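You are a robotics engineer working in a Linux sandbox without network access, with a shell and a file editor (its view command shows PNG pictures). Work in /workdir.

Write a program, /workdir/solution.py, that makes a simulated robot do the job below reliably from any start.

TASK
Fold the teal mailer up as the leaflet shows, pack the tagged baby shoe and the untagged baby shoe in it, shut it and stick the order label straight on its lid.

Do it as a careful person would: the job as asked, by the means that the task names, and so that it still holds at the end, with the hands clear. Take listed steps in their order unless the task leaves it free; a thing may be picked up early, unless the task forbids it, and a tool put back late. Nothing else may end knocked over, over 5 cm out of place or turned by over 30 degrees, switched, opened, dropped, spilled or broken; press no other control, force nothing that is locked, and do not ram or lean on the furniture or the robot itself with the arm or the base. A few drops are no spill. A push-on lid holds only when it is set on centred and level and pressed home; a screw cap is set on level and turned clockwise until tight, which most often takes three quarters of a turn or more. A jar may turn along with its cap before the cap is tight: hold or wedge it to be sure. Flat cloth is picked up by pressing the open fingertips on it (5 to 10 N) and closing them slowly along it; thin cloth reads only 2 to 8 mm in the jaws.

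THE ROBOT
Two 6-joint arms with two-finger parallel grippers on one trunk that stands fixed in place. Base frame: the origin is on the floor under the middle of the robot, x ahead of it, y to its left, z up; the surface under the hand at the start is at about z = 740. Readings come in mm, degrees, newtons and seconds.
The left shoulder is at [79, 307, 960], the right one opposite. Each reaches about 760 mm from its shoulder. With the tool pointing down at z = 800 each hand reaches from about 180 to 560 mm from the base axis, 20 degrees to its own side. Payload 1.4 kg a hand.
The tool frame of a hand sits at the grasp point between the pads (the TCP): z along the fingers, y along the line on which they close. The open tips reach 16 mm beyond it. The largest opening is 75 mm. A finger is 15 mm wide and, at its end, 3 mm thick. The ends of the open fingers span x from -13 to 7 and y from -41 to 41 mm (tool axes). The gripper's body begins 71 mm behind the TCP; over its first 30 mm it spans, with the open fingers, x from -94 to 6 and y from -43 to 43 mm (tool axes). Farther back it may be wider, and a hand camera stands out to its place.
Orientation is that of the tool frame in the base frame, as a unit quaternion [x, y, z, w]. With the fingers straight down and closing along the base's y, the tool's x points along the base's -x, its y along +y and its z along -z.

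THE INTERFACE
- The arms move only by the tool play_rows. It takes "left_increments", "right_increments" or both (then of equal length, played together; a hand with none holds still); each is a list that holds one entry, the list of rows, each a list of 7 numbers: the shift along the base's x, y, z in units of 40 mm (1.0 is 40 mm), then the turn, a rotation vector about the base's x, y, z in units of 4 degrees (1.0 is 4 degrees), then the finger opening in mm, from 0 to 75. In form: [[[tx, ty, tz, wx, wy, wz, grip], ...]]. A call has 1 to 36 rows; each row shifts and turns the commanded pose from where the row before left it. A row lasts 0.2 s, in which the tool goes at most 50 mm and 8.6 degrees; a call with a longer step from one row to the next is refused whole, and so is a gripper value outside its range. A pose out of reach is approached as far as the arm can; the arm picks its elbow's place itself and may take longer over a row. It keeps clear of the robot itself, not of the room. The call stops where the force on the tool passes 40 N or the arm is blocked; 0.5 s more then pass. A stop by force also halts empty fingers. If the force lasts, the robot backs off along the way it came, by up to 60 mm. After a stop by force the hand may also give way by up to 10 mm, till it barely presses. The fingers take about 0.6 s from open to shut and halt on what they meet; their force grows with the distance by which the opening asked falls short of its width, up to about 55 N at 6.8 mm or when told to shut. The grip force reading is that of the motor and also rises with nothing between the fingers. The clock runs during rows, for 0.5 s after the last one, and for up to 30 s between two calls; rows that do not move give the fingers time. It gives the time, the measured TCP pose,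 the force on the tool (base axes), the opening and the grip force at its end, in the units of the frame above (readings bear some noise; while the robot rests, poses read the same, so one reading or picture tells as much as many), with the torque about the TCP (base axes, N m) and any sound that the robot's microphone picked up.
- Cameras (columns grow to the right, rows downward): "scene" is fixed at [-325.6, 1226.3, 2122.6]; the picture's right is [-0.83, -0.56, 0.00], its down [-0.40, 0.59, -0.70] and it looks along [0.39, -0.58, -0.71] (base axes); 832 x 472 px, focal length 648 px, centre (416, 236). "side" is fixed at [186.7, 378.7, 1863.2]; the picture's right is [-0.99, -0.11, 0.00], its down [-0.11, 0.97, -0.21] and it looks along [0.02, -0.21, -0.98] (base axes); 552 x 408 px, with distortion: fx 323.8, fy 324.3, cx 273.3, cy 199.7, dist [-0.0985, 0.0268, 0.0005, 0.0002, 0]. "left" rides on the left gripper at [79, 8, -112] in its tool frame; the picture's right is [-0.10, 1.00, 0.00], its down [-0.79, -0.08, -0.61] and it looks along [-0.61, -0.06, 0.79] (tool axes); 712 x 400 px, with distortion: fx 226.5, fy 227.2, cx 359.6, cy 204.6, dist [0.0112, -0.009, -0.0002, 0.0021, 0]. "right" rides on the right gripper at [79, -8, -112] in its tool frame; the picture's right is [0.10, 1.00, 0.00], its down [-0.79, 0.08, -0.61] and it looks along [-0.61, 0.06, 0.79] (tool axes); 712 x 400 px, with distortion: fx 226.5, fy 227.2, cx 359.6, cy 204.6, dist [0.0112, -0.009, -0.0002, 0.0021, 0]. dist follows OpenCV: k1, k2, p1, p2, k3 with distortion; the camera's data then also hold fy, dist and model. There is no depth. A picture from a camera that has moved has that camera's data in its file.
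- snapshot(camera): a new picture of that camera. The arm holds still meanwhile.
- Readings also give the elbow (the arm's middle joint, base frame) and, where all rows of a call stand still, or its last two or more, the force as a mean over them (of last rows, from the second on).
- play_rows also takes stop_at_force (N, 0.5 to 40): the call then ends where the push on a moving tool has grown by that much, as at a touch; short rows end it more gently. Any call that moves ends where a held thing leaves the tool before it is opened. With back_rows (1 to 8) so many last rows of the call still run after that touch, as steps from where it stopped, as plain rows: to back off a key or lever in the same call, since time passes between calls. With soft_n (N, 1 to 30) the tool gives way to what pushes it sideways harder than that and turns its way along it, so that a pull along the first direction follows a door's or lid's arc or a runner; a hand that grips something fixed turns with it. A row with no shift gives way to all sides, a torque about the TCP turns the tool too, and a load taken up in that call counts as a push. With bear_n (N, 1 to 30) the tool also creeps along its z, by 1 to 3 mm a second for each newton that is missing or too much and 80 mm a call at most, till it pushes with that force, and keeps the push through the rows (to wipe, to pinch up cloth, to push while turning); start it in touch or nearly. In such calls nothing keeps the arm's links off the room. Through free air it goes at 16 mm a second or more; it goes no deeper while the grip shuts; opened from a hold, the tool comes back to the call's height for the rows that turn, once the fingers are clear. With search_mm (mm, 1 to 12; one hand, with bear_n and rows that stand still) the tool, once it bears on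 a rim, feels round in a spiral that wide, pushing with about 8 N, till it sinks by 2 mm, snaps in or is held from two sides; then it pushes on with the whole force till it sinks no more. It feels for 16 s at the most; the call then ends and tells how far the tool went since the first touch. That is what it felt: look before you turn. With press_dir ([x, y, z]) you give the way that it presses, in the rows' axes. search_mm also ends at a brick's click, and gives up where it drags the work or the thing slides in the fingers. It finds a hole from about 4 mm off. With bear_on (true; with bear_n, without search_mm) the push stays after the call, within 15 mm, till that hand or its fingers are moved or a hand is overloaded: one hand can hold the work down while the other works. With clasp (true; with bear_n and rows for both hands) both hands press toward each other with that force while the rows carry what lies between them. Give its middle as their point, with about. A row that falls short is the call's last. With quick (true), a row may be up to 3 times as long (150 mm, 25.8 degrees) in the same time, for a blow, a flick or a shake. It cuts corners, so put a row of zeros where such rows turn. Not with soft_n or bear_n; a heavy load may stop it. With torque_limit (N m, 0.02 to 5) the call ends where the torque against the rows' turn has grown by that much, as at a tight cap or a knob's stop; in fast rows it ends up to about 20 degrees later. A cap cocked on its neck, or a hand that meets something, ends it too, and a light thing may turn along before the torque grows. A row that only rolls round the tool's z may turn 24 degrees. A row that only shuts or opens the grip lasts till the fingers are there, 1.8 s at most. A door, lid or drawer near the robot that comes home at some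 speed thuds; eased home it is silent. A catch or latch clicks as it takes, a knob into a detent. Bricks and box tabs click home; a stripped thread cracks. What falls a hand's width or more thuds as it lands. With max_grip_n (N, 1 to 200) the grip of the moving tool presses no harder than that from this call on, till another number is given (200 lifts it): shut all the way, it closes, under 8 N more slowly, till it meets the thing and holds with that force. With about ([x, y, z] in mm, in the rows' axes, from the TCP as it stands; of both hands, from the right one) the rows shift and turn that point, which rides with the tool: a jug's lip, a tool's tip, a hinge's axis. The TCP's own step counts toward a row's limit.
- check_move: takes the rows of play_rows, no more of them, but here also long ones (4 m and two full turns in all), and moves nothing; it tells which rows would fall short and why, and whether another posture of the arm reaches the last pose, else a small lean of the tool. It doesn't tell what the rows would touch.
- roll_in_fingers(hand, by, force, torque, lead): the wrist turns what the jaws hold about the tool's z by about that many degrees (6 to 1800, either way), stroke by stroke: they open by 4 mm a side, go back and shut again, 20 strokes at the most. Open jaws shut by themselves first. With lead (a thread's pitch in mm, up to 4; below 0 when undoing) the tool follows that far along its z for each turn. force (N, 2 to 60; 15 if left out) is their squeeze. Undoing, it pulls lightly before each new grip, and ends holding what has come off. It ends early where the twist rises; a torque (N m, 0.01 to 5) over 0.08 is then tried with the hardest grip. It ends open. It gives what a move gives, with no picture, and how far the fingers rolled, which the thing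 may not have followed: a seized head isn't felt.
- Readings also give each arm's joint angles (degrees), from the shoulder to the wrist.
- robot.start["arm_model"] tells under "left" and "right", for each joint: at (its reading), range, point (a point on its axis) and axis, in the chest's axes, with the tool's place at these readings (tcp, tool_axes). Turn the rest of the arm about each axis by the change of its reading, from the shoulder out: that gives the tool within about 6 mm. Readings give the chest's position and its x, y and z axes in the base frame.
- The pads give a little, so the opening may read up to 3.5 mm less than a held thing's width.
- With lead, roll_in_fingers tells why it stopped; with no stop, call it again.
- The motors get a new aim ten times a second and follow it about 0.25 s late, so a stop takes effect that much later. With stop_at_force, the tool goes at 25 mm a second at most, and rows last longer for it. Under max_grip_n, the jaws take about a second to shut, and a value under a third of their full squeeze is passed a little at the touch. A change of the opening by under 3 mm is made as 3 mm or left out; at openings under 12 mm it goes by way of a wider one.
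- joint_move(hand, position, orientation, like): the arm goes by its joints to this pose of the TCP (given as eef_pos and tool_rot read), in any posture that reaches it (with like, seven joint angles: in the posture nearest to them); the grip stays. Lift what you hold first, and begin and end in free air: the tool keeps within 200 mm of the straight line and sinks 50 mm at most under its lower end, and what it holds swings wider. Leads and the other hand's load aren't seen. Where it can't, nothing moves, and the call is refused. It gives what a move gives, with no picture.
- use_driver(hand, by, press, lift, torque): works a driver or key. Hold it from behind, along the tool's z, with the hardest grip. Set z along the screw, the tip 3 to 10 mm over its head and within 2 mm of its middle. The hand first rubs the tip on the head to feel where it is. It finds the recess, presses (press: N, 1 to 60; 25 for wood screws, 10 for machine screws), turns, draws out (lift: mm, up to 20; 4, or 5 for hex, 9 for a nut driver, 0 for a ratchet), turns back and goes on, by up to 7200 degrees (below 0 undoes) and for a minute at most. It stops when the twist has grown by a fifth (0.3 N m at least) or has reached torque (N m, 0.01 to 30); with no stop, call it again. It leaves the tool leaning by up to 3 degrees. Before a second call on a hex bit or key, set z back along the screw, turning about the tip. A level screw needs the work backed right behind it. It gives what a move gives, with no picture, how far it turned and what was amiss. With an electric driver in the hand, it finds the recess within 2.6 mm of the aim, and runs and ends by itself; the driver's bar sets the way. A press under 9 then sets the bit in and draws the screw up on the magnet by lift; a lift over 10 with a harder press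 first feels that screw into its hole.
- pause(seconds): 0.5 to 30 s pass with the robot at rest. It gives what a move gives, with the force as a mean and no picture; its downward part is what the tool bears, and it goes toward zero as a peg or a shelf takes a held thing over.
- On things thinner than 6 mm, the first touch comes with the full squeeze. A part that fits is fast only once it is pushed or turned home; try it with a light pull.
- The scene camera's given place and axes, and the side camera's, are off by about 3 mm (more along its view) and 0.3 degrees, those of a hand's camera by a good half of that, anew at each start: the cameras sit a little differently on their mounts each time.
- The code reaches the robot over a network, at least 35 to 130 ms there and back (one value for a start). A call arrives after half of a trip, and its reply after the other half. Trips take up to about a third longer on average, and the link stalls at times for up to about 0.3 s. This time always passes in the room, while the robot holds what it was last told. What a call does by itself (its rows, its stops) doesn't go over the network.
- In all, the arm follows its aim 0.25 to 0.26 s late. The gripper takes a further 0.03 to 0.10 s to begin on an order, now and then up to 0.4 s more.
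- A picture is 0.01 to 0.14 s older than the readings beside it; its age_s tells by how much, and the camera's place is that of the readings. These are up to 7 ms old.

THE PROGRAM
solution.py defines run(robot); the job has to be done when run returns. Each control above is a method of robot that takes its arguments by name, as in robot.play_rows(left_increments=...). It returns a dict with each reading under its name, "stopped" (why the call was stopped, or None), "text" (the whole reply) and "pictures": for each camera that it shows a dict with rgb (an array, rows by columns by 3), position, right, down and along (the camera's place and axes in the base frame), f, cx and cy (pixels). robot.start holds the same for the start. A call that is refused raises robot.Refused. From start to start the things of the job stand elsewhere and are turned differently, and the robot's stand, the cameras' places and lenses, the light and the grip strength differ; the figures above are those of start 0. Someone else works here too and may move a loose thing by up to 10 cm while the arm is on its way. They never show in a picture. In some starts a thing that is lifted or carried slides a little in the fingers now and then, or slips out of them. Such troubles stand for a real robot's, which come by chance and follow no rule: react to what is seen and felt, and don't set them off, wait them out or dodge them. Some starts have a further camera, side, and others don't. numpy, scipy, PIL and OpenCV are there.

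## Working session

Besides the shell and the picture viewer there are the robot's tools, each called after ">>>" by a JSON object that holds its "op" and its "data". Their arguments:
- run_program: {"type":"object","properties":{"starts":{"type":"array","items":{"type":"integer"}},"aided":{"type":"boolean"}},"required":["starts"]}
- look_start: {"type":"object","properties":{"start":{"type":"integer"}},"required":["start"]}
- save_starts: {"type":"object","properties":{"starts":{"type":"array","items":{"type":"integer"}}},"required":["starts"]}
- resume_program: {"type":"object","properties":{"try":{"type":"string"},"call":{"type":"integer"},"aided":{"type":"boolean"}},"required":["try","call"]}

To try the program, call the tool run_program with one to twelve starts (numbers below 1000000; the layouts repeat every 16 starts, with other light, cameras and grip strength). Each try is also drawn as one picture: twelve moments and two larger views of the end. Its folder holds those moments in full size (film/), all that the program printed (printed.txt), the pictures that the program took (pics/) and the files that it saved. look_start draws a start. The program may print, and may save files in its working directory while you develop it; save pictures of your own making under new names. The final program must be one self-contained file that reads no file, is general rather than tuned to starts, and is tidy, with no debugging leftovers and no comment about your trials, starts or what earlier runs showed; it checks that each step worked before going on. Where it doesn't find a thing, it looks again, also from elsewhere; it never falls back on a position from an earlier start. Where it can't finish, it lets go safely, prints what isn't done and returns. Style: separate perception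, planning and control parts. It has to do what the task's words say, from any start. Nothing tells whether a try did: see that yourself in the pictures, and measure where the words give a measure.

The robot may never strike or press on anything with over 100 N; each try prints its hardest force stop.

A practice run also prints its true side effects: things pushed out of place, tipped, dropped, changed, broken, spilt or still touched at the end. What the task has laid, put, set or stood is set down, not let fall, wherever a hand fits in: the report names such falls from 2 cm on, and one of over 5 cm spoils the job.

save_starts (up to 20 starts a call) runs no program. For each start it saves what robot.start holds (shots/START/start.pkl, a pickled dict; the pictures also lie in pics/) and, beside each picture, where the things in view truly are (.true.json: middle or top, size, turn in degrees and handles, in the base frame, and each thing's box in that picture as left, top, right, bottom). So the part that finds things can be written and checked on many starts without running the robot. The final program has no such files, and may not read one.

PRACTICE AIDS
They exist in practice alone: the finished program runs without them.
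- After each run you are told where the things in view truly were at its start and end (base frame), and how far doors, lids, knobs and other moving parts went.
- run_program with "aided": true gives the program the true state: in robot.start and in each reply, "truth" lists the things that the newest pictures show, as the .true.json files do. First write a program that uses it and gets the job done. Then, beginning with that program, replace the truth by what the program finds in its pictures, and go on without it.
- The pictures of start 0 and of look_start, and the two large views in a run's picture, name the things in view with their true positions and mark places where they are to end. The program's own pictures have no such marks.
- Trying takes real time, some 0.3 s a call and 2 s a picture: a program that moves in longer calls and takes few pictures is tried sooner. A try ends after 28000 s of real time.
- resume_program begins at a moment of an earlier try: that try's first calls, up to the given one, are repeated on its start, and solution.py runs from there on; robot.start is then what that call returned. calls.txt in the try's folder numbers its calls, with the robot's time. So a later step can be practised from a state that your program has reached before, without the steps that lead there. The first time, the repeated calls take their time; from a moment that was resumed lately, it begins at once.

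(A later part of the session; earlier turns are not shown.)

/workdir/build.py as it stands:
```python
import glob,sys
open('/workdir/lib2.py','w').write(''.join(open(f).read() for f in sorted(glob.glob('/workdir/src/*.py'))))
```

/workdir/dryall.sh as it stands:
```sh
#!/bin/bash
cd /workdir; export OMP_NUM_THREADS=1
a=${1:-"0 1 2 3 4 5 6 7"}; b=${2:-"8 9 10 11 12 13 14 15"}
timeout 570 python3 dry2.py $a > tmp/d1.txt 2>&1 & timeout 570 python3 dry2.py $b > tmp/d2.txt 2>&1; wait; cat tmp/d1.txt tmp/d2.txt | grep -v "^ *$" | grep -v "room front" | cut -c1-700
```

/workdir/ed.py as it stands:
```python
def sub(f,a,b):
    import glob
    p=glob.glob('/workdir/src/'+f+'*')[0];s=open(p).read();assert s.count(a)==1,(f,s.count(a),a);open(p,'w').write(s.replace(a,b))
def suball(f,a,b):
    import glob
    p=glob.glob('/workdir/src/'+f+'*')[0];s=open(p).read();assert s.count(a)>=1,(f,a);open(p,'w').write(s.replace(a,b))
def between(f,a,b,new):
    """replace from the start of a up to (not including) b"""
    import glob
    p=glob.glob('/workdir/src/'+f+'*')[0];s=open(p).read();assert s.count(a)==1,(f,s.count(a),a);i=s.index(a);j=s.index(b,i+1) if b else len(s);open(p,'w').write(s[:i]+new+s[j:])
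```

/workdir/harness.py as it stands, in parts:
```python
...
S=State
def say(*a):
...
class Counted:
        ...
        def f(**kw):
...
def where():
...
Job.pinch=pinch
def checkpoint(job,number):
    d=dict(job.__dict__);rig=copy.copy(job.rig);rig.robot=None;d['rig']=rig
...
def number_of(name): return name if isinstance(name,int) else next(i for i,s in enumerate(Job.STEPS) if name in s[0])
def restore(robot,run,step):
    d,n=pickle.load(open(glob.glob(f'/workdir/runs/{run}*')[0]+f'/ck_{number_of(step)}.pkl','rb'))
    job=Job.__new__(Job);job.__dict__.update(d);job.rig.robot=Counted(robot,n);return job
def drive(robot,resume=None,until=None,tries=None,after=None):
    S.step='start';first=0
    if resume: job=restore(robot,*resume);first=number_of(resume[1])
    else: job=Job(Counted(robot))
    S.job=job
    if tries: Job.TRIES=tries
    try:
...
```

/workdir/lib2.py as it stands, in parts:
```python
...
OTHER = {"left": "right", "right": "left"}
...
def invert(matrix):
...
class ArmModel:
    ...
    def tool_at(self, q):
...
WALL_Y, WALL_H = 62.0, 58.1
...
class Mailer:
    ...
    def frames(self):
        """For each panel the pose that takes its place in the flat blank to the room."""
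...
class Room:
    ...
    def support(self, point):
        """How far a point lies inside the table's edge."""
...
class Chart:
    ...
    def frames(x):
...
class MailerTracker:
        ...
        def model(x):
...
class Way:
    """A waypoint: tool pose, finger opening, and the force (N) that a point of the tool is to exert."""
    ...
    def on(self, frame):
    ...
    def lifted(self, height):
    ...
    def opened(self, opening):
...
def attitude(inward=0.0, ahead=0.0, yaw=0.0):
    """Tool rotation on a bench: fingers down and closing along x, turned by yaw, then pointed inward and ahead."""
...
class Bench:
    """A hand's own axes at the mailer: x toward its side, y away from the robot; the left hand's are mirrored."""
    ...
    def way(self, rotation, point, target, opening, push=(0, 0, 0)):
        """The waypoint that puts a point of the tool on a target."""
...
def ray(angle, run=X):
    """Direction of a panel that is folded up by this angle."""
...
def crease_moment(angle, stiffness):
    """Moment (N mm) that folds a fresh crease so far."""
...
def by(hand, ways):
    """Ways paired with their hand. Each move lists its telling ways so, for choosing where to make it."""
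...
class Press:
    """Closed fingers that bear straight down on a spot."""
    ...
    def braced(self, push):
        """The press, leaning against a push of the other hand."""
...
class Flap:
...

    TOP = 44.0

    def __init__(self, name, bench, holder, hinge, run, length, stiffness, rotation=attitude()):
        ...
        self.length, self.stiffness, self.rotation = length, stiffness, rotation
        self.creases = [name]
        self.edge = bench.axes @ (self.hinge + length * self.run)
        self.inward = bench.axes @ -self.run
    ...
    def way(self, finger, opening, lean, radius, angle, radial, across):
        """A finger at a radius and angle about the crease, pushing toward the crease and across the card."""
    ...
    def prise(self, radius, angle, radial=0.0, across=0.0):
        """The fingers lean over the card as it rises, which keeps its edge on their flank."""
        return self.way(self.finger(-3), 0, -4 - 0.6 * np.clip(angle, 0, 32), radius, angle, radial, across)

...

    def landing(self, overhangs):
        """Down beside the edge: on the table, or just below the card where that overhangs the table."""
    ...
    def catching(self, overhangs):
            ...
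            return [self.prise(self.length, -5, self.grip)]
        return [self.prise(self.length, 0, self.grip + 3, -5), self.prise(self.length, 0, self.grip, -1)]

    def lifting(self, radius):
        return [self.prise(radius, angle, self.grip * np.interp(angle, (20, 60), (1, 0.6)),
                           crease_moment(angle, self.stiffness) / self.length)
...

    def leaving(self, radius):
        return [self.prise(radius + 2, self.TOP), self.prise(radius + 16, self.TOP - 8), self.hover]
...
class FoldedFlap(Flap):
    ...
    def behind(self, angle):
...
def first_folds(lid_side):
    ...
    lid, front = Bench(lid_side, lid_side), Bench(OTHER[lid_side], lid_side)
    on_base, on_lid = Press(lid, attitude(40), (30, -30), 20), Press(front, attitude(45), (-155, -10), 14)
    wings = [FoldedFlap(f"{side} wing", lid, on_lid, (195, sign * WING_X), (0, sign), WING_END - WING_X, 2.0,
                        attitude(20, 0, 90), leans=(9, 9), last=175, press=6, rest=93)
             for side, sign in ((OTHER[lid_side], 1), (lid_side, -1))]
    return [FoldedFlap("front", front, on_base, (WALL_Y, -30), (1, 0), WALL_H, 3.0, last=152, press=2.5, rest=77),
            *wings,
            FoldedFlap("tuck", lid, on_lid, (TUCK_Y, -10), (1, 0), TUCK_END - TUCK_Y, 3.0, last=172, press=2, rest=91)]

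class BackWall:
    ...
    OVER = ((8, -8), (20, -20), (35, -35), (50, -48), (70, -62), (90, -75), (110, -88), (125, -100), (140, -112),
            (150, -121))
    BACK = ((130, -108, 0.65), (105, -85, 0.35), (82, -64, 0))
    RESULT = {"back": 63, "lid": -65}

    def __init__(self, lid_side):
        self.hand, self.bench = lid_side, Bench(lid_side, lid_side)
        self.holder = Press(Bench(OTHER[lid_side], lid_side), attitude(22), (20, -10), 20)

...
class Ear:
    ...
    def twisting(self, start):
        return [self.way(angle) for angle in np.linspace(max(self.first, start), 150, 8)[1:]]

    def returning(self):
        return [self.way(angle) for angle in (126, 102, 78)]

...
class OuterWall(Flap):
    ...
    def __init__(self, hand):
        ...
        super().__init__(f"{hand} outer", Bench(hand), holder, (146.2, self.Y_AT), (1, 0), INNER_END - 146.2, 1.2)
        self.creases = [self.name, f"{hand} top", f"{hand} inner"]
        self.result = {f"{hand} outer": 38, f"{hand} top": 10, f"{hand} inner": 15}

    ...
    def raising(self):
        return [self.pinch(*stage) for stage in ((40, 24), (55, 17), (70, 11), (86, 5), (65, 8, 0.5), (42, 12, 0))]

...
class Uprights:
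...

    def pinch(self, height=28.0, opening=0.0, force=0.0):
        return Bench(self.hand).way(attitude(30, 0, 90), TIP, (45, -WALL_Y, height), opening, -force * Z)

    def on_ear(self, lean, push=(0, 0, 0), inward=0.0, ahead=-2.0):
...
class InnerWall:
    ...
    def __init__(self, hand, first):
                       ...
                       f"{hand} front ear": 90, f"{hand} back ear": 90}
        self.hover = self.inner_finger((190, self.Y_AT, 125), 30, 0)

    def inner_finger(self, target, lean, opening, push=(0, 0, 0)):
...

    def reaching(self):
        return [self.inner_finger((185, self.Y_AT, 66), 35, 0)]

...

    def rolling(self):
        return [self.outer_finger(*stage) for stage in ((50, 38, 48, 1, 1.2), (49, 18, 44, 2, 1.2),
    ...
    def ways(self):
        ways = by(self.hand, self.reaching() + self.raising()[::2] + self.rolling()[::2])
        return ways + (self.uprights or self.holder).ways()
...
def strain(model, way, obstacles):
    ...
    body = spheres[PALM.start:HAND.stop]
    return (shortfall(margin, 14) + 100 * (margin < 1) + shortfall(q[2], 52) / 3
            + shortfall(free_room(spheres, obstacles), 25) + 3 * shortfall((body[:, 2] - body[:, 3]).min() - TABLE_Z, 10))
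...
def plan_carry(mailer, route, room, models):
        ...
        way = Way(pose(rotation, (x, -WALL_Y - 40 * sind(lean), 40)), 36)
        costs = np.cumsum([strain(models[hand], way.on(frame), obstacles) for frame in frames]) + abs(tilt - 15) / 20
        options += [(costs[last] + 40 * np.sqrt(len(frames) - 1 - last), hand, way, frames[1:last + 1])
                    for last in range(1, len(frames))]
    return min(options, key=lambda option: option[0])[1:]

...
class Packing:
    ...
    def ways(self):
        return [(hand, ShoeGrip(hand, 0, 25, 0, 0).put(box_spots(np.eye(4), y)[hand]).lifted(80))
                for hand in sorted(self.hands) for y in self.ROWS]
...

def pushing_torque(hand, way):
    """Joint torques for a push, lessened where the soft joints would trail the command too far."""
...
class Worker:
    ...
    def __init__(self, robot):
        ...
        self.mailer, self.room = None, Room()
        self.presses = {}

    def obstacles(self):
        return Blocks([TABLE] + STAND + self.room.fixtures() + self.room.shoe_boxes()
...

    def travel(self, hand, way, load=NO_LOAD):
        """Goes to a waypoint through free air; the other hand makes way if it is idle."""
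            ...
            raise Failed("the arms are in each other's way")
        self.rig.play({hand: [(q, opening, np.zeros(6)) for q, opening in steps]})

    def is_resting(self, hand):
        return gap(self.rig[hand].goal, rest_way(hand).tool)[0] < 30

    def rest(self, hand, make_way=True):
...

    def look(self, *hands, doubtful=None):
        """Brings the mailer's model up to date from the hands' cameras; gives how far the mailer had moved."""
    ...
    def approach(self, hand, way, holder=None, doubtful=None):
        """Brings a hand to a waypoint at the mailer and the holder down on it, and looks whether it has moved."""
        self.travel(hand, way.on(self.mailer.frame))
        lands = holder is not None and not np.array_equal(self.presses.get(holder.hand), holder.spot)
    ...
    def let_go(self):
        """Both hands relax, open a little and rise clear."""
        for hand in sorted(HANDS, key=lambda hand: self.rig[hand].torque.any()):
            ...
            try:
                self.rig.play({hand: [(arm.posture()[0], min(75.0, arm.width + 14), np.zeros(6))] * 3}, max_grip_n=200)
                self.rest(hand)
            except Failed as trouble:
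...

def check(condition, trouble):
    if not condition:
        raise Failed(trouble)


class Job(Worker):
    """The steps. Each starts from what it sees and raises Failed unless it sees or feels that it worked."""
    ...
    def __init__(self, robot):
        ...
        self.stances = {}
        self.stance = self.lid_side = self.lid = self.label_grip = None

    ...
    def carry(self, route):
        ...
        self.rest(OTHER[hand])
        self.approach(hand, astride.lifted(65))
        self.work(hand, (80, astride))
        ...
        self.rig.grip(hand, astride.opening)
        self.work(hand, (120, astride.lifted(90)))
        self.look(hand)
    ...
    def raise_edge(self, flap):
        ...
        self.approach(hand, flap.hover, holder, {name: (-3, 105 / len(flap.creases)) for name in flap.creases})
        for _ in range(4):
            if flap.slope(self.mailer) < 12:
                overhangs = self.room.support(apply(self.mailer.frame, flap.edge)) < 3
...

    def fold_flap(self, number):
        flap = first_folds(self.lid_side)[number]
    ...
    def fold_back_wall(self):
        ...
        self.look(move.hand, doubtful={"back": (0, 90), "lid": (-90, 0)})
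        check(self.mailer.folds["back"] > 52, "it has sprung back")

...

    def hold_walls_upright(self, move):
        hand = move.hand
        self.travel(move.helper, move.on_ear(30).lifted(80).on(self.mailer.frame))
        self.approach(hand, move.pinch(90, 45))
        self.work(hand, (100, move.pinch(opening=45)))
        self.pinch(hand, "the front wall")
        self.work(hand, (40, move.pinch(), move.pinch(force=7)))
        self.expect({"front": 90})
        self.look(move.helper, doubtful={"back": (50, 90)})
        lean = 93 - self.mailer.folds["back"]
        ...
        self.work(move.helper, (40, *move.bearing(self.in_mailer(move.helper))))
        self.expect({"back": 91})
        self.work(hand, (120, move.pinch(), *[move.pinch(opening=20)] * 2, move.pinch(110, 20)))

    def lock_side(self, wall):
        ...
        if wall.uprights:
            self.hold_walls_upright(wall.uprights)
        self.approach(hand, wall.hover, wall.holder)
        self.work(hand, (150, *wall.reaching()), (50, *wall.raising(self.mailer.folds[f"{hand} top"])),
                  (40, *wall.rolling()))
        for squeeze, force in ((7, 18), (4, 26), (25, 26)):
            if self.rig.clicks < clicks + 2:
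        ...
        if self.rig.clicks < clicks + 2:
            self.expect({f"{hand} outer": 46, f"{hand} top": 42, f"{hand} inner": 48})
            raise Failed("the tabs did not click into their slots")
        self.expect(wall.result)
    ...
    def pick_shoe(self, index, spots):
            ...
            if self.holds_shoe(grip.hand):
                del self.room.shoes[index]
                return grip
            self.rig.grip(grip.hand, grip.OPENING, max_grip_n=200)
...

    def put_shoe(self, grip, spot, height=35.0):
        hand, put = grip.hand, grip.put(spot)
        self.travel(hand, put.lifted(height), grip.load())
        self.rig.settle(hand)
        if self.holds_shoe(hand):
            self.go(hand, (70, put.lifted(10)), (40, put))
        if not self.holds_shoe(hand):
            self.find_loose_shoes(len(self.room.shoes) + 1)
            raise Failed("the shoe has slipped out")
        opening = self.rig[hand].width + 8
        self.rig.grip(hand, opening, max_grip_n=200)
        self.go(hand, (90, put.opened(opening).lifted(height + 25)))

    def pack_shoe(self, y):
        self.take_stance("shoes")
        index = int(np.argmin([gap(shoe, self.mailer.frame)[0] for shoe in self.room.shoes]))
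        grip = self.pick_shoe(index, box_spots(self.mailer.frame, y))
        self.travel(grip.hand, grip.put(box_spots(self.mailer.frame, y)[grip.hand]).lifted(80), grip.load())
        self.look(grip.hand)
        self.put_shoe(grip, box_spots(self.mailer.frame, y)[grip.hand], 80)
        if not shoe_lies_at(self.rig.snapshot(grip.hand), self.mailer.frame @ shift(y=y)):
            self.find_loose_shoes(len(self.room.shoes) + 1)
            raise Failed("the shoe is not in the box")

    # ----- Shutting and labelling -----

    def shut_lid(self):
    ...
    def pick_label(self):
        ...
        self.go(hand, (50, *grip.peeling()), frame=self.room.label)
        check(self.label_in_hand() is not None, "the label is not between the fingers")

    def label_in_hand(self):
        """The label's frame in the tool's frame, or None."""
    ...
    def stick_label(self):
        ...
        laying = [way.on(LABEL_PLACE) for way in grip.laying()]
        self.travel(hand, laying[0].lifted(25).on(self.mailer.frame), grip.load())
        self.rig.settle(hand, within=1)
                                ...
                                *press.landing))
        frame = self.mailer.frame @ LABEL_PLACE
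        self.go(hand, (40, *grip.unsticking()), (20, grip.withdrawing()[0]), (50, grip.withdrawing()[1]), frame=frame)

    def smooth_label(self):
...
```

```bash
cd /workdir && cat > tmp/fix1.py <<'E'
import sys;sys.path.insert(0,'/workdir')
from ed import *
# prise
sub('d_rec','    TOP = 44.0\n','    TOP = 35.0\n')
sub('d_rec','-4 - 0.6 * np.clip(angle, 0, 32)','-3 - 0.85 * max(angle, 0)')
sub('d_rec','self.grip * np.interp(angle, (20, 60), (1, 0.6)),','self.grip,')
sub('d_rec','''        self.creases = [name]
''','''        self.creases, self.enough = [name], 8.0
''')
sub('d_rec','''        self.creases = [self.name, f"{hand} top", f"{hand} inner"]
        self.result = {f"{hand} outer": 38, f"{hand} top": 10, f"{hand} inner": 15}''','''        self.creases, self.enough = [self.name, f"{hand} top", f"{hand} inner"], 5.0
        self.result = {f"{hand} outer": 38, f"{hand} top": 19, f"{hand} inner": 8}''')
sub('d_rec','((40, 24), (55, 17), (70, 11), (86, 5), (65, 8, 0.5), (42, 12, 0))','((40, 24), (55, 17), (70, 11), (94, 4), (65, 8, 0.5), (42, 12, 0))')
# holders, rests
sub('d_rec','Press(lid, attitude(40), (30, -30), 20)','Press(lid, attitude(40), (30, -30), 17)')
sub('d_rec','attitude(22), (20, -10), 20)','attitude(22), (20, -10), 15)')
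sub('d_rec','last=175, press=6, rest=93)','last=175, press=6, rest=90)')
sub('d_rec','last=152, press=2.5, rest=77)','last=152, press=2.5, rest=73)')
sub('d_rec','last=172, press=2, rest=91)','last=172, press=2, rest=89)')
sub('d_rec','''            (150, -121))''','''            (150, -121), (156, -126))''')
sub('d_rec','RESULT = {"back": 63, "lid": -65}','RESULT = {"back": 58, "lid": -62}')
sub('d_rec','np.linspace(max(self.first, start), 150, 8)[1:]','np.linspace(max(self.first, start), 158, 8)[1:]')
sub('d_rec','for angle in (126, 102, 78)]','for angle in (130, 104, 78)]')
sub('f_job','self.mailer.folds["back"] > 52','self.mailer.folds["back"] > 46')
# uprights
sub('d_rec','''    def pinch(self, height=28.0, opening=0.0, force=0.0):
        return Bench(self.hand).way(attitude(30, 0, 90), TIP, (45, -WALL_Y, height), opening, -force * Z)
''','''    def pinch(self, height=28.0, opening=0.0, force=0.0, wall=90.0):
        target = (45, -WALL_Y - 32 * cosd(wall), height)
        return Bench(self.hand).way(attitude(30, 0, 90), TIP, target, opening, -force * Z)
''')
sub('f_job','''        self.approach(hand, move.pinch(90, 45))
        self.work(hand, (100, move.pinch(opening=45)))
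''','''        self.approach(hand, move.pinch(90, 54, wall=72), doubtful=doubtful | {"front": (55, 92)})
        self.work(hand, (100, move.pinch(opening=54, wall=self.mailer.folds["front"])), (40, move.pinch(opening=8)))
''')
sub('f_job','def hold_walls_upright(self, move):','def hold_walls_upright(self, move, doubtful):')
sub('f_job','''        self.expect({"front": 90})
''','''        self.expect({"front": 90} | {f"{side} outer": 26 for side in HANDS} | {f"{side} front ear": 84 for side in HANDS})
''')
sub('f_job','''        self.expect({"back": 91})
''','''        self.expect({"back": 91} | {f"{side} back ear": 86 for side in HANDS})
''')
sub('f_job','doubtful={"back": (50, 90)})','doubtful={"back": (44, 90)})')
# inner wall
between('d_rec','    def reaching(self):\n        return [self.inner_finger((185','    def rolling(self)','''    def behind(self, outer, rolled, lean, opening=0.0, force=0.0, off=0.0):
        """One finger on the back of the inner wall, or so far off it."""
        slope = outer + 2 * rolled
        return self.inner_finger(on_inner_wall(outer, rolled, 39, self.Y_AT) + off * ray(slope - 90),
                                 max(lean, 95 - slope), opening, force * ray(slope + 90))

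    def reaching(self, outer, rolled):
        near = self.behind(outer, rolled, 38, off=22)
        return [Way(near.tool @ shift(z=-45), 0), near]

    def raising(self, outer, rolled):
        stages = ((33, 12, 38, 5, 0), (45, 17, 44, 20, 0.3), (58, 19, 50, 38, 0.5), (70, 20, 55, 48, 0.7),
                  (80, 21, 55, 48, 1), (90, 21, 55, 48, 1.2))
        return [self.behind(outer, rolled, 38)] + [self.behind(stage[0], max(rolled, stage[1]), *stage[2:])
                                                   for stage in stages if stage[0] > min(outer, 75)]

''')
sub('d_rec','by(self.hand, self.reaching() + self.raising()[::2] + self.rolling()[::2])','by(self.hand, self.reaching(24, 14) + self.raising(24, 14)[::2] + self.rolling()[::2])')
sub('d_rec','''        self.hover = self.inner_finger((190, self.Y_AT, 125), 30, 0)
''','''        self.hover = self.inner_finger((205, self.Y_AT, 120), 35, 0)
        self.doubtful = {f"{hand} outer": (12, 90), f"{hand} inner": (-5, 100)}
''')
sub('f_job','''            self.hold_walls_upright(wall.uprights)
        self.approach(hand, wall.hover, wall.holder)
        self.work(hand, (150, *wall.reaching()), (50, *wall.raising(self.mailer.folds[f"{hand} top"])),
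                  (40, *wall.rolling()))
''','''            self.hold_walls_upright(wall.uprights, wall.doubtful)
        self.approach(hand, wall.hover, wall.holder, wall.doubtful)
        folds = self.mailer.folds
        shape = folds[f"{hand} outer"], (folds[f"{hand} top"] + folds[f"{hand} inner"]) / 2
        self.work(hand, (120, *wall.reaching(*shape)), (50, *wall.raising(*shape)), (40, *wall.rolling()))
''')
sub('f_job','''            self.expect({f"{hand} outer": 46, f"{hand} top": 42, f"{hand} inner": 48})
''','''            self.expect({f"{hand} outer": 40, f"{hand} top": 40, f"{hand} inner": 45})
''')
# raise_edge
between('f_job','        for _ in range(4):\n            if flap.slope','    def fold_flap','''        for attempt in range(4):
            if flap.slope(self.mailer) < flap.enough:
                overhangs = self.room.support(apply(self.mailer.frame, flap.edge)) < 3
                self.work(holder.hand, (60, holder.braced(3 * flap.inward)))
                landing = flap.landing(overhangs, attempt)
                self.work(hand, (120, landing[0].lifted(20)), (60, landing[0].lifted(4)), (30, *landing),
                          (20, *flap.catching(overhangs, attempt)))
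                radius = np.clip(flap.radius(self.in_mailer(hand)), flap.length - 6, flap.length + 6)
                self.work(hand, (40, *flap.lifting(radius, attempt)), (100, *flap.leaving(radius)))
                self.work(holder.hand, (60, holder.braced(0 * Z)))
                self.expect(dict.fromkeys(flap.creases[-2:], 12 / len(flap.creases[-2:])))
                self.look(hand, doubtful={flap.creases[-1]: (-9, 40)})
        check(flap.slope(self.mailer) >= flap.enough, "the edge slips off the finger")
        return flap.slope(self.mailer)

''')
between('d_rec','    def landing(self, overhangs):','    def leaving(self, radius):','''    def landing(self, overhangs, attempt=0):
        """Down beside the edge: on the table, or just below the card where that overhangs the table."""
        if overhangs:
            return [self.prise(self.length + 7, -5)]
        return [self.prise(self.length + 7, 0, across=-force) for force in (1, 2.5, 5 + 1.5 * attempt)]

    def catching(self, overhangs, attempt):
        """Each new attempt bears harder on the table and on the edge."""
        grip = self.grip + 0.8 * attempt
        if overhangs:
            return [self.prise(self.length, -5, grip)]
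        return [self.prise(self.length, 0, grip + 3 + attempt, -5 - 1.5 * attempt), self.prise(self.length, 0, grip, -1)]

    def lifting(self, radius, attempt=0):
        return [self.prise(radius, angle, self.grip + 0.8 * attempt, crease_moment(angle, self.stiffness) / self.length)
                for angle in np.linspace(0, self.TOP, 7)]

''')
# carry
sub('d_rou','''        costs = np.cumsum([strain(models[hand], way.on(frame), obstacles) for frame in frames]) + abs(tilt - 15) / 20
        options += [(costs[last] + 40 * np.sqrt(len(frames) - 1 - last), hand, way, frames[1:last + 1])
                    for last in range(1, len(frames))]''','''        costs = np.cumsum([strain(models[hand], way.on(frame), obstacles) for frame in frames]) + abs(tilt - 15) / 20
        above = [strain(models[hand], way.lifted(70).on(frame), obstacles) for frame in frames]
        options += [(above[0] + costs[last] + above[last] + 40 * np.sqrt(len(frames) - 1 - last), hand, way,
                     frames[1:last + 1]) for last in range(1, len(frames))]''')
sub('d_rou','shortfall(q[2], 52) / 3','shortfall(q[2], 56) / 2.5')
sub('f_job','self.work(hand, (120, astride.lifted(90)))','self.work(hand, (120, astride.lifted(70)))')
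sub('f_job','self.approach(hand, astride.lifted(65))','self.approach(hand, astride.lifted(60), doubtful={"front": (50, 92)})')
sub('e_con','''        self.rig.play({hand: [(q, opening, np.zeros(6)) for q, opening in steps]})

    def is_resting''','''        self.rig.play({hand: [(q, opening, np.zeros(6)) for q, opening in steps]})
        if np.dot(gap(self.rig[hand].goal, way.tool), (1, 1)) > 25:
            raise Failed(f"the {hand} hand cannot reach where it is needed")

    def is_resting''')
E
python3 tmp/fix1.py && python3 build.py && sed -n '/^class ArmModel/,/^def /p' src/a_geometry.py | head -90; sed -n '/STEP 12/,$p' runs/080_start7/log.txt | cut -c1-200; head -3 runs/080_start3/calls.txt | cut -c1-200; ls runs | grep -i res | head -3
```

```text
class ArmModel:
    """Maps motor readings to the true poses of a hand and its camera.

    Its parameters: the joints' offsets, their sag under load, and errors in the camera's mount and the arm's."""

    PLAY = np.array([0.18, 0.06, 0.03, 0.08, 0.08, 0.08])
    PRIOR = np.array([0.0] * 6 + [0.05, 0.05, 0.3, 0.3] + [0.0] * 12)
    SPREAD = np.array([0.3, 1, 1, 4, 4, 4] + [0.03, 0.05, 0.2, 0.2] + [2] * 3 + [0.2] * 3 + [12, 12, 6, 1, 1, 1])

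    def __init__(self, hand, mount):
        self.hand, self.mount = hand, mount
        self.finger_shift = np.zeros(3)
        self.adopt(self.PRIOR)

    def adopt(self, params):
        self.params = params
        self.true_mount = pose(spin(params[13:16]) @ self.mount[:3, :3], self.mount[:3, 3] + params[10:13])
        self.root = shift(*params[16:19]) @ turn(params[19:22], 1, arm_root(self.hand))
        return self

    def joint_error(self, torque, lag=0.0):
        return self.params[:6] + np.r_[0, self.params[6:10], 0] * torque + self.PLAY * np.tanh(lag / 0.2)

    def camera(self, posture):
        q, torque, lag = posture
        return self.root @ forward(self.hand, q + self.joint_error(torque, lag)) @ self.true_mount

    def camera_in_tool(self):
        return shift(*self.finger_shift) @ self.mount

    def tool(self, posture):
        return self.camera(posture) @ invert(self.camera_in_tool())

    def tool_at(self, q):
        return self.tool((q, gravity_torque(self.hand, q), 0.0))

    def joints(self, tool):
        """Motor angles at which the fingers truly take this pose."""
        q = inverse(self.hand, invert(self.root) @ tool @ self.camera_in_tool() @ invert(self.true_mount))
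        return q - self.joint_error(gravity_torque(self.hand, q - self.params[:6]))

    def reach(self, tool):
        """The same within the joints' ranges: at a limit the fingertips keep their place and the hand leans."""
        low, high = JOINT_RANGE.T + [[2], [-2]]
        q = self.joints(tool)
        for _ in range(12):
            if joint_margin(q) > 1.5:
                break
            q = self.joints(place(self.tool_at(np.clip(q, low, high))[:3, :3], TIP, apply(tool, TIP)))
        return np.clip(q, low, high)

    def spheres(self, q, opening):
        """Spheres that cover the arm at these motor angles."""
        return carried(self.root, arm_spheres(self.hand, q + self.params[:6], opening))
STEP 12 call 194 t=364 cpu=24 turn the mailer
  look 198 r (388,67,179) mv 3/1 err(3,1,-0) tilt 0  [n247 ov0.96]  0.4s
  pinch the front wall 0.0
>> Trouble trying to turn the mailer: the front wall is not between the fingers.
  look 205 r (393,82,171) mv 16/9 err(3,3,-0) tilt 0  [n226 ov0.97]  0.5s
>> Trouble trying to turn the mailer: the mailer was not where it had been.
GAVE UP
END call 208 t=402 cpu=27
1 2.8 s play_rows
2 2.9 s snapshot
3 5.6 s play_rows
```

```bash
cd /workdir && cat > tmp/fix2.py <<'E'
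import sys;sys.path.insert(0,'/workdir')
from ed import *
between('e_con','    def travel(self, hand, way, load=NO_LOAD):','    def look(self','''    def travel(self, hand, way, make_way=True):
        """Goes to a waypoint through free air; the other hand makes way if it is idle."""
        arm, other = self.rig[hand], self.rig[OTHER[hand]]
        if arm.torque.any():
            self.go(hand, (100, self.here(hand)), (60, self.here(hand).lifted(12)))
        self.presses.pop(hand, None)
        steps, gap_to_other = plan_travel(arm.model, self.here(hand), way, self.obstacles(),
                                          spheres_at(other.hand, self.here(other.hand)), self.loads.get(hand, NO_LOAD))
        check(np.dot(gap(arm.model.tool_at(steps[-1][0]), way.tool), (1, 0.6)) < 25,
              f"the {hand} hand cannot reach where it is needed")
        if gap_to_other < 20 and make_way and not other.torque.any() and not self.is_resting(other.hand):
            self.rest(other.hand, make_way=False)
            return self.travel(hand, way, make_way=False)
        check(gap_to_other > -3 or self.is_resting(hand, way), "the arms are in each other's way")
        self.rig.play({hand: [(q, opening, np.zeros(6)) for q, opening in steps]})

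    def is_resting(self, hand, way=None):
        return gap((way or self.here(hand)).tool, rest_way(hand).tool)[0] < 30

    def rest(self, hand, make_way=True):
        if not self.is_resting(hand):
            self.travel(hand, rest_way(hand).opened(0 if hand in self.loads else 75), make_way)

''')
sub('e_con','''        self.presses = {}

    def obstacles''','''        self.presses, self.loads = {}, {}

    def obstacles''')
sub('e_con','''        """Both hands relax, open a little and rise clear."""''','''        """Both hands relax, open a little unless they carry something, and rise clear."""''')
sub('e_con','''                self.rig.play({hand: [(arm.posture()[0], min(75.0, arm.width + 14), np.zeros(6))] * 3}, max_grip_n=200)
''','''                if hand not in self.loads:
                    self.rig.play({hand: [(arm.posture()[0], min(75.0, arm.width + 14), np.zeros(6))] * 3},
                                  max_grip_n=200)
''')
sub('f_job','''def check(condition, trouble):
    if not condition:
        raise Failed(trouble)


''','')
sub('e_con','''def pushing_torque(hand, way):''','''def check(condition, trouble):
    if not condition:
        raise Failed(trouble)


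def pushing_torque(hand, way):''')
sub('f_job','''                del self.room.shoes[index]
                return grip''','''                self.carried = (grip, self.room.shoes.pop(index))
                self.loads[grip.hand] = grip.load()
                return grip''')
between('f_job','    def put_shoe(self','    def pack_shoe','''    def put_shoe(self, grip, spot, height=35.0):
        hand, put = grip.hand, grip.put(spot)
        self.travel(hand, put.lifted(height))
        self.rig.settle(hand)
        if self.holds_shoe(hand):
            self.go(hand, (70, put.lifted(10)), (40, put))
        self.carried = None
        del self.loads[hand]
        if not self.holds_shoe(hand):
            self.rig.grip(hand, grip.OPENING, max_grip_n=200)
            self.find_loose_shoes(len(self.room.shoes) + 1)
            raise Failed("the shoe has slipped out")
        opening = self.rig[hand].width + 8
        self.rig.grip(hand, opening, max_grip_n=200)
        self.go(hand, (90, put.opened(opening).lifted(height + 25)))

    def let_go(self):
        """A shoe that is still in a hand is put back first."""
        if self.carried:
            grip, origin = self.carried
            with contextlib.suppress(Failed):
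                self.put_shoe(grip, origin)
                self.room.shoes.append(origin)
        super().let_go()

''')
sub('f_job','.lifted(80), grip.load())','.lifted(80))')
sub('f_job','.on(self.mailer.frame), grip.load())','.on(self.mailer.frame))')
sub('f_job','self.stance = self.lid_side = self.lid = self.label_grip = None','self.stance = self.lid_side = self.lid = self.label_grip = self.carried = None')
sub('f_job','''        check(self.label_in_hand() is not None, "the label is not between the fingers")
''','''        check(self.label_in_hand() is not None, "the label is not between the fingers")
        self.loads[hand] = grip.load()
''')
sub('f_job','''        frame = self.mailer.frame @ LABEL_PLACE
''','''        frame = self.mailer.frame @ LABEL_PLACE
        del self.loads[hand]
''')
E
python3 tmp/fix2.py && python3 build.py && python3 - <<'E'
s=open('/workdir/harness.py').read()
s=s.replace("def checkpoint(job,number):",'''_play=Rig.play
def play(s,tracks,**o):
    try: return _play(s,tracks,**o)
    finally:
        m=S.job.mailer if S.job else None;I=invert(m.frame) if m else np.eye(4);out=[]
        for h in HANDS:
            a=s[h]
            if h in tracks or a.torque.any():
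                tip,goal=apply(I@a.tool,TIP),apply(I@a.goal,TIP)
                out.append(f'{h[0].upper()}{"" if h in tracks else "(idle)"} goal{goal.round(0)} d{(tip-goal).round(1)} f{(I[:3,:3]@a.force).round(0)} w{a.width:.1f}')
        with open('trace.txt','a') as f: f.write(f'{getattr(s.robot,"n",0)} t{S.clock:.0f} {where()} '+' | '.join(out)+'\\n')
Rig.play=play
def checkpoint(job,number):''')
s=s.replace("job=Job.__new__(Job);job.__dict__.update(d);","job=Job.__new__(Job);job.loads={};job.carried=None;job.__dict__.update(d);")
s=s.replace("def drive(robot,resume=None,until=None,tries=None,after=None):\n    S.step='start';first=0\n","def drive(robot,resume=None,until=None,tries=None,after=None):\n    S.step='start';first=0\n    if isinstance(resume,dict):\n        import os,re\n        say('cwd',os.getcwd());resume=pick_resume(robot,resume)\n")
s=s.replace("def drive(",'''def pick_resume(robot,options):
    """options: {run: step}; picks the run whose checkpoint matches robot.start"""
    import cv2
    st=robot.start
    for run,step in options.items():
        folder=glob.glob(f'/workdir/runs/{run}*')[0];d,n=pickle.load(open(folder+f'/ck_{number_of(step)}.pkl','rb'))
        if 'clock' in st and 'left_eef_pos' in st:
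            r=d['rig'].arms['left'].reading
            if np.allclose(st['left_eef_pos'],r['left_eef_pos'],atol=2) and np.allclose(st['right_eef_pos'],r['right_eef_pos'],atol=2): return run,step
        for cam,p in st.get('pictures',{}).items():
            if cam in HANDS and np.linalg.norm(np.array(p['position'])-d['rig'].arms[cam].read_pose()[:3,3]-d['rig'].arms[cam].read_pose()[:3,:3]@d['rig'].arms[cam].model.mount[:3,3])<1.0: return run,step
    raise RuntimeError('no checkpoint matches')
def drive(''')
open('/workdir/harness.py','w').write(s)
E
grep -h "STEP 17" runs/080_start{3,6,10}/log.txt
cat > solution.py <<'E'
import sys
sys.path.insert(0,'/workdir')
import harness
def run(robot):
    harness.drive(robot,resume={'080_start3':17,'080_start6':17,'080_start10':17},tries=2)
E
./dryall.sh "3" "6" | tail -20
```

```text
STEP 17 call 279 t=567 cpu=36 raise the right outer wall
STEP 17 call 230 t=457 cpu=28 raise the right outer wall
STEP 17 call 281 t=572 cpu=36 raise the right outer wall
LAYOUT 3
   STANCE(410,-20,0)=0 shoe-l0(500,380,0) shoe-l8(540,460,0) slide(420,-31,-44)[(-102,195),(177,0)] slide(410,-20,0)[(50,268),(112,-90)] STANCE(405,5,-93)=3 carry(405,5,-93) shoe-l10(428,4,-93) shoe-l2(380,6,-93) STANCE(475,15,-71)=9 carry(475,15,-71) left ('left', 0, -1)
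   sim 757 calls 270 shots 103 cpu 18 []
   raise the left outer wall:raise_outer_wall2416 hh=-2; pack the first shoe:pick_shoe2468 cardr=-10
LAYOUT 6
   STANCE(380,35,-180)=0 shoe-l0(420,300,0) slide(380,35,-180)[(-112,-90),(-102,195)] STANCE(380,0,-90)=0 carry(380,0,-90) shoe-l2(403,-0,-90) shoe-l3(355,0,-90) STANCE(395,0,-90)=0 carry(395,0,-90) right ('left', 0, 1)
   sim 720 calls 253 shots 98 cpu 15 []
   raise the left outer wall:raise_outer_wall2416 hh=-0; pack the first shoe:pick_shoe2468 cardr=-10
```

```bash
cd /workdir && grep -h "STEP 1[03] " runs/080_start{3,6}/log.txt; cat > solution.py <<'E'
import sys
sys.path.insert(0,'/workdir')
import harness
def run(robot):
    harness.drive(robot,resume={'080_start3':13,'080_start6':10,'080_start10':17},tries=2)
E
```

```text
STEP 10 call 210 t=417 cpu=26 fold the back wall
STEP 13 call 233 t=465 cpu=30 fold the right front ear
STEP 10 call 160 t=308 cpu=19 fold the back wall
STEP 13 call 184 t=357 cpu=23 fold the right front ear
```

>>> {"op": "resume_program", "data": {"try": "080_start3", "call": 233, "aided": true}}

```text
start 3: the program ran to its end; ended at 884 s after 187 calls; force stops 0; side effects: none; picture: runs/081_start3/film.png
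truly, at the start (base frame, mm): teal mailer middle [431.0, -43.0, 741.0], turned -87.0 degrees; tagged baby shoe middle [430.0, 258.0, 761.0], turned 87.0 degrees; teal mailer inside top [435.0, -43.0, 742.0], turned -87.0 degrees; untagged baby shoe middle [610.0, 205.0, 761.0], turned -59.0 degrees; order label middle [542.0, -427.0, 815.0], turned -55.0 degrees; teal mailer right front ear middle [347.0, -159.0, 741.0], turned to -0.0 degrees (shut 90.0, open 0.0); teal mailer left front ear middle [335.0, 63.0, 741.0], turned to -0.0 degrees (shut 90.0, open 0.0); teal mailer right wall top middle [439.0, -189.0, 741.0], turned to 0.0 degrees (shut 90.0, open 0.0); teal mailer right outer wall middle [437.0, -158.0, 741.0], turned to 0.0 degrees (shut 90.0, open 0.0); teal mailer right inner wall middle [440.0, -220.0, 741.0], turned to 0.0 degrees (shut 90.0, open 0.0); teal mailer left wall top middle [423.0, 103.0, 741.0], turned to 0.0 degrees (shut 90.0, open 0.0); teal mailer left inner wall middle [421.0, 134.0, 741.0], turned to 0.0 degrees (shut 90.0, open 0.0); teal mailer left outer wall middle [425.0, 72.0, 741.0], turned to 0.0 degrees (shut 90.0, open 0.0); teal mailer front wall middle [340.0, -48.0, 741.0], turned to 0.0 degrees (shut 90.0, open 0.0); teal mailer right back ear middle [526.0, -149.0, 741.0], turned to 0.0 degrees (shut 90.0, open 0.0); teal mailer left back ear middle [514.0, 73.0, 741.0], turned to 0.0 degrees (shut 90.0, open 0.0)
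truly, at the end (base frame, mm): teal mailer middle [388.0, -2.0, 741.0], turned -89.0 degrees; tagged baby shoe middle [409.0, 426.0, 761.0], turned 1.0 degrees; teal mailer inside top [392.0, -1.0, 742.0], turned -89.0 degrees; untagged baby shoe middle [536.0, 427.0, 761.0], turned 60.0 degrees; order label middle [542.0, -427.0, 815.0], turned -55.0 degrees; teal mailer left inner wall middle [386.0, 155.0, 794.0], turned to 11.0 degrees (shut 90.0, open 0.0); teal mailer right inner wall middle [391.0, -146.0, 784.0], turned to 75.2 degrees (shut 90.0, open 0.0); teal mailer right wall top middle [391.0, -146.0, 755.0], turned to 7.9 degrees (shut 90.0, open 0.0); teal mailer left wall top middle [386.0, 138.0, 769.0], turned to 20.1 degrees (shut 90.0, open 0.0); teal mailer right front ear middle [346.0, -91.0, 775.0], turned to 78.5 degrees (shut 90.0, open 0.0); label feeder middle [575.0, -404.0, 777.0], turned -55.0 degrees; teal mailer right outer wall middle [390.0, -116.0, 747.0], turned to 12.7 degrees (shut 90.0, open 0.0); teal mailer left front ear middle [343.0, 87.0, 775.0], turned to 78.2 degrees (shut 90.0, open 0.0); teal mailer left outer wall middle [387.0, 110.0, 754.0], turned to 26.3 degrees (shut 90.0, open 0.0); teal mailer right back ear middle [444.0, -90.0, 779.0], turned to 78.1 degrees (shut 90.0, open 0.0); teal mailer left back ear middle [441.0, 88.0, 779.0], turned to 78.2 degrees (shut 90.0, open 0.0)
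truly, parts that move: teal mailer right front ear turns from 90 (shut) to 0 (open) degrees: -0 at the start, -2.1 to 115.6 on the way, 78.5 at the end; teal mailer left front ear turns from 90 (shut) to 0 (open) degrees: -0 at the start, -2.1 to 115.3 on the way, 78.2 at the end; teal mailer right wall top turns from 90 (shut) to 0 (open) degrees: 0 at the start, -0.6 to 20.8 on the way, 7.9 at the end; teal mailer right outer wall turns from 90 (shut) to 0 (open) degrees: 0 at the start, -5.4 to 28.1 on the way, 12.7 at the end; teal mailer right inner wall turns from 90 (shut) to 0 (open) degrees: 0 at the start, 0 to 75.6 on the way, 75.2 at the end; teal mailer left wall top turns from 90 (shut) to 0 (open) degrees: 0 at the start, -0.4 to 44 on the way, 20.1 at the end; teal mailer left inner wall turns from 90 (shut) to 0 (open) degrees: 0 at the start, 0 to 27.6 on the way, 11 at the end; teal mailer left outer wall turns from 90 (shut) to 0 (open) degrees: 0 at the start, -5.7 to 34.5 on the way, 26.3 at the end
Trouble trying to raise the right outer wall: the edge slips off the finger.
Trouble trying to lock the right side: the tabs did not click into their slots.
Trouble trying to lock the right side: the tabs did not click into their slots.
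```

>>> {"op": "resume_program", "data": {"try": "080_start10", "call": 281, "aided": true}}

```text
start 10: the program ran to its end; ended at 731 s after 71 calls; force stops 1, the hardest at 40 N; side effects: none; picture: runs/082_start10/film.png
truly, at the start (base frame, mm): teal mailer middle [299.0, 138.0, 741.0], turned -88.0 degrees; tagged baby shoe middle [383.0, 406.0, 761.0], turned 150.0 degrees; teal mailer inside top [303.0, 138.0, 742.0], turned -88.0 degrees; untagged baby shoe middle [241.0, 445.0, 761.0], turned -88.0 degrees; order label middle [451.0, -165.0, 815.0], turned -117.0 degrees; teal mailer right outer wall middle [303.0, 23.0, 741.0], turned to 0.0 degrees (shut 90.0, open 0.0); teal mailer right wall top middle [305.0, -8.0, 741.0], turned to 0.0 degrees (shut 90.0, open 0.0); teal mailer right front ear middle [214.0, 24.0, 741.0], turned to -0.0 degrees (shut 90.0, open 0.0); teal mailer right inner wall middle [306.0, -39.0, 741.0], turned to 0.0 degrees (shut 90.0, open 0.0); teal mailer right back ear middle [393.0, 30.0, 741.0], turned to 0.0 degrees (shut 90.0, open 0.0); teal mailer front wall middle [209.0, 134.0, 741.0], turned to 0.0 degrees (shut 90.0, open 0.0); teal mailer left inner wall middle [293.0, 315.0, 741.0], turned to 0.0 degrees (shut 90.0, open 0.0); teal mailer left wall top middle [294.0, 284.0, 741.0], turned to 0.0 degrees (shut 90.0, open 0.0); teal mailer back wall middle [390.0, 141.0, 741.0], turned to -0.0 degrees (shut 90.0, open 0.0); teal mailer left outer wall middle [295.0, 253.0, 741.0], turned to 0.0 degrees (shut 90.0, open 0.0); teal mailer left back ear middle [384.0, 252.0, 741.0], turned to 0.0 degrees (shut 90.0, open 0.0)
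truly, at the end (base frame, mm): teal mailer middle [359.0, 151.0, 741.0], turned -90.0 degrees; tagged baby shoe middle [427.0, 494.0, 761.0], turned -175.0 degrees; teal mailer inside top [363.0, 151.0, 742.0], turned -90.0 degrees; untagged baby shoe middle [268.0, 495.0, 761.0], turned 179.0 degrees; order label middle [451.0, -165.0, 815.0], turned -117.0 degrees; teal mailer left front ear middle [314.0, 242.0, 775.0], turned to 73.6 degrees (shut 90.0, open 0.0); teal mailer left inner wall middle [358.0, 328.0, 742.0], turned to 0.4 degrees (shut 90.0, open 0.0); teal mailer left wall top middle [358.0, 297.0, 741.0], turned to -0.4 degrees (shut 90.0, open 0.0); teal mailer left outer wall middle [359.0, 266.0, 741.0], turned to 0.5 degrees (shut 90.0, open 0.0); teal mailer left back ear middle [416.0, 243.0, 779.0], turned to 73.0 degrees (shut 90.0, open 0.0); teal mailer front wall middle [289.0, 151.0, 768.0], turned to 73.1 degrees (shut 90.0, open 0.0); teal mailer left lid wing middle [521.0, 231.0, 801.0], turned to 85.4 degrees (shut 90.0, open 0.0); label feeder middle [487.0, -184.0, 777.0], turned -117.0 degrees; teal mailer back wall middle [438.0, 152.0, 764.0], turned to 53.6 degrees (shut 90.0, open 0.0); teal mailer lid middle [516.0, 152.0, 780.0], turned to -61.3 degrees (shut 90.0, open 0.0); teal mailer right front ear middle [315.0, 60.0, 775.0], turned to 74.0 degrees (shut 90.0, open 0.0)
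truly, parts that move: teal mailer right outer wall turns from 90 (shut) to 0 (open) degrees: 0 at the start, -4 to 1.7 on the way, 0 at the end; teal mailer right wall top turns from 90 (shut) to 0 (open) degrees: 0 at the start, -0.4 to 1.2 on the way, 0.1 at the end; teal mailer right front ear turns from 90 (shut) to 0 (open) degrees: -0 at the start, -0.9 to 113.1 on the way, 74 at the end; teal mailer right inner wall turns from 90 (shut) to 0 (open) degrees: 0 at the start, -0.3 to 1.8 on the way, 0.3 at the end; teal mailer right back ear turns from 90 (shut) to 0 (open) degrees: 0 at the start, -0.5 to 112.5 on the way, 73.4 at the end; teal mailer front wall turns from 90 (shut) to 0 (open) degrees: 0 at the start, 0 to 80.5 on the way, 73.1 at the end; teal mailer left inner wall turns from 90 (shut) to 0 (open) degrees: 0 at the start, 0 to 2.8 on the way, 0.4 at the end; teal mailer left wall top turns from 90 (shut) to 0 (open) degrees: 0 at the start, -0.5 to 1.9 on the way, -0.4 at the end
Trouble trying to raise the right outer wall: the edge slips off the finger.
Trouble trying to raise the right outer wall: the edge slips off the finger.
```

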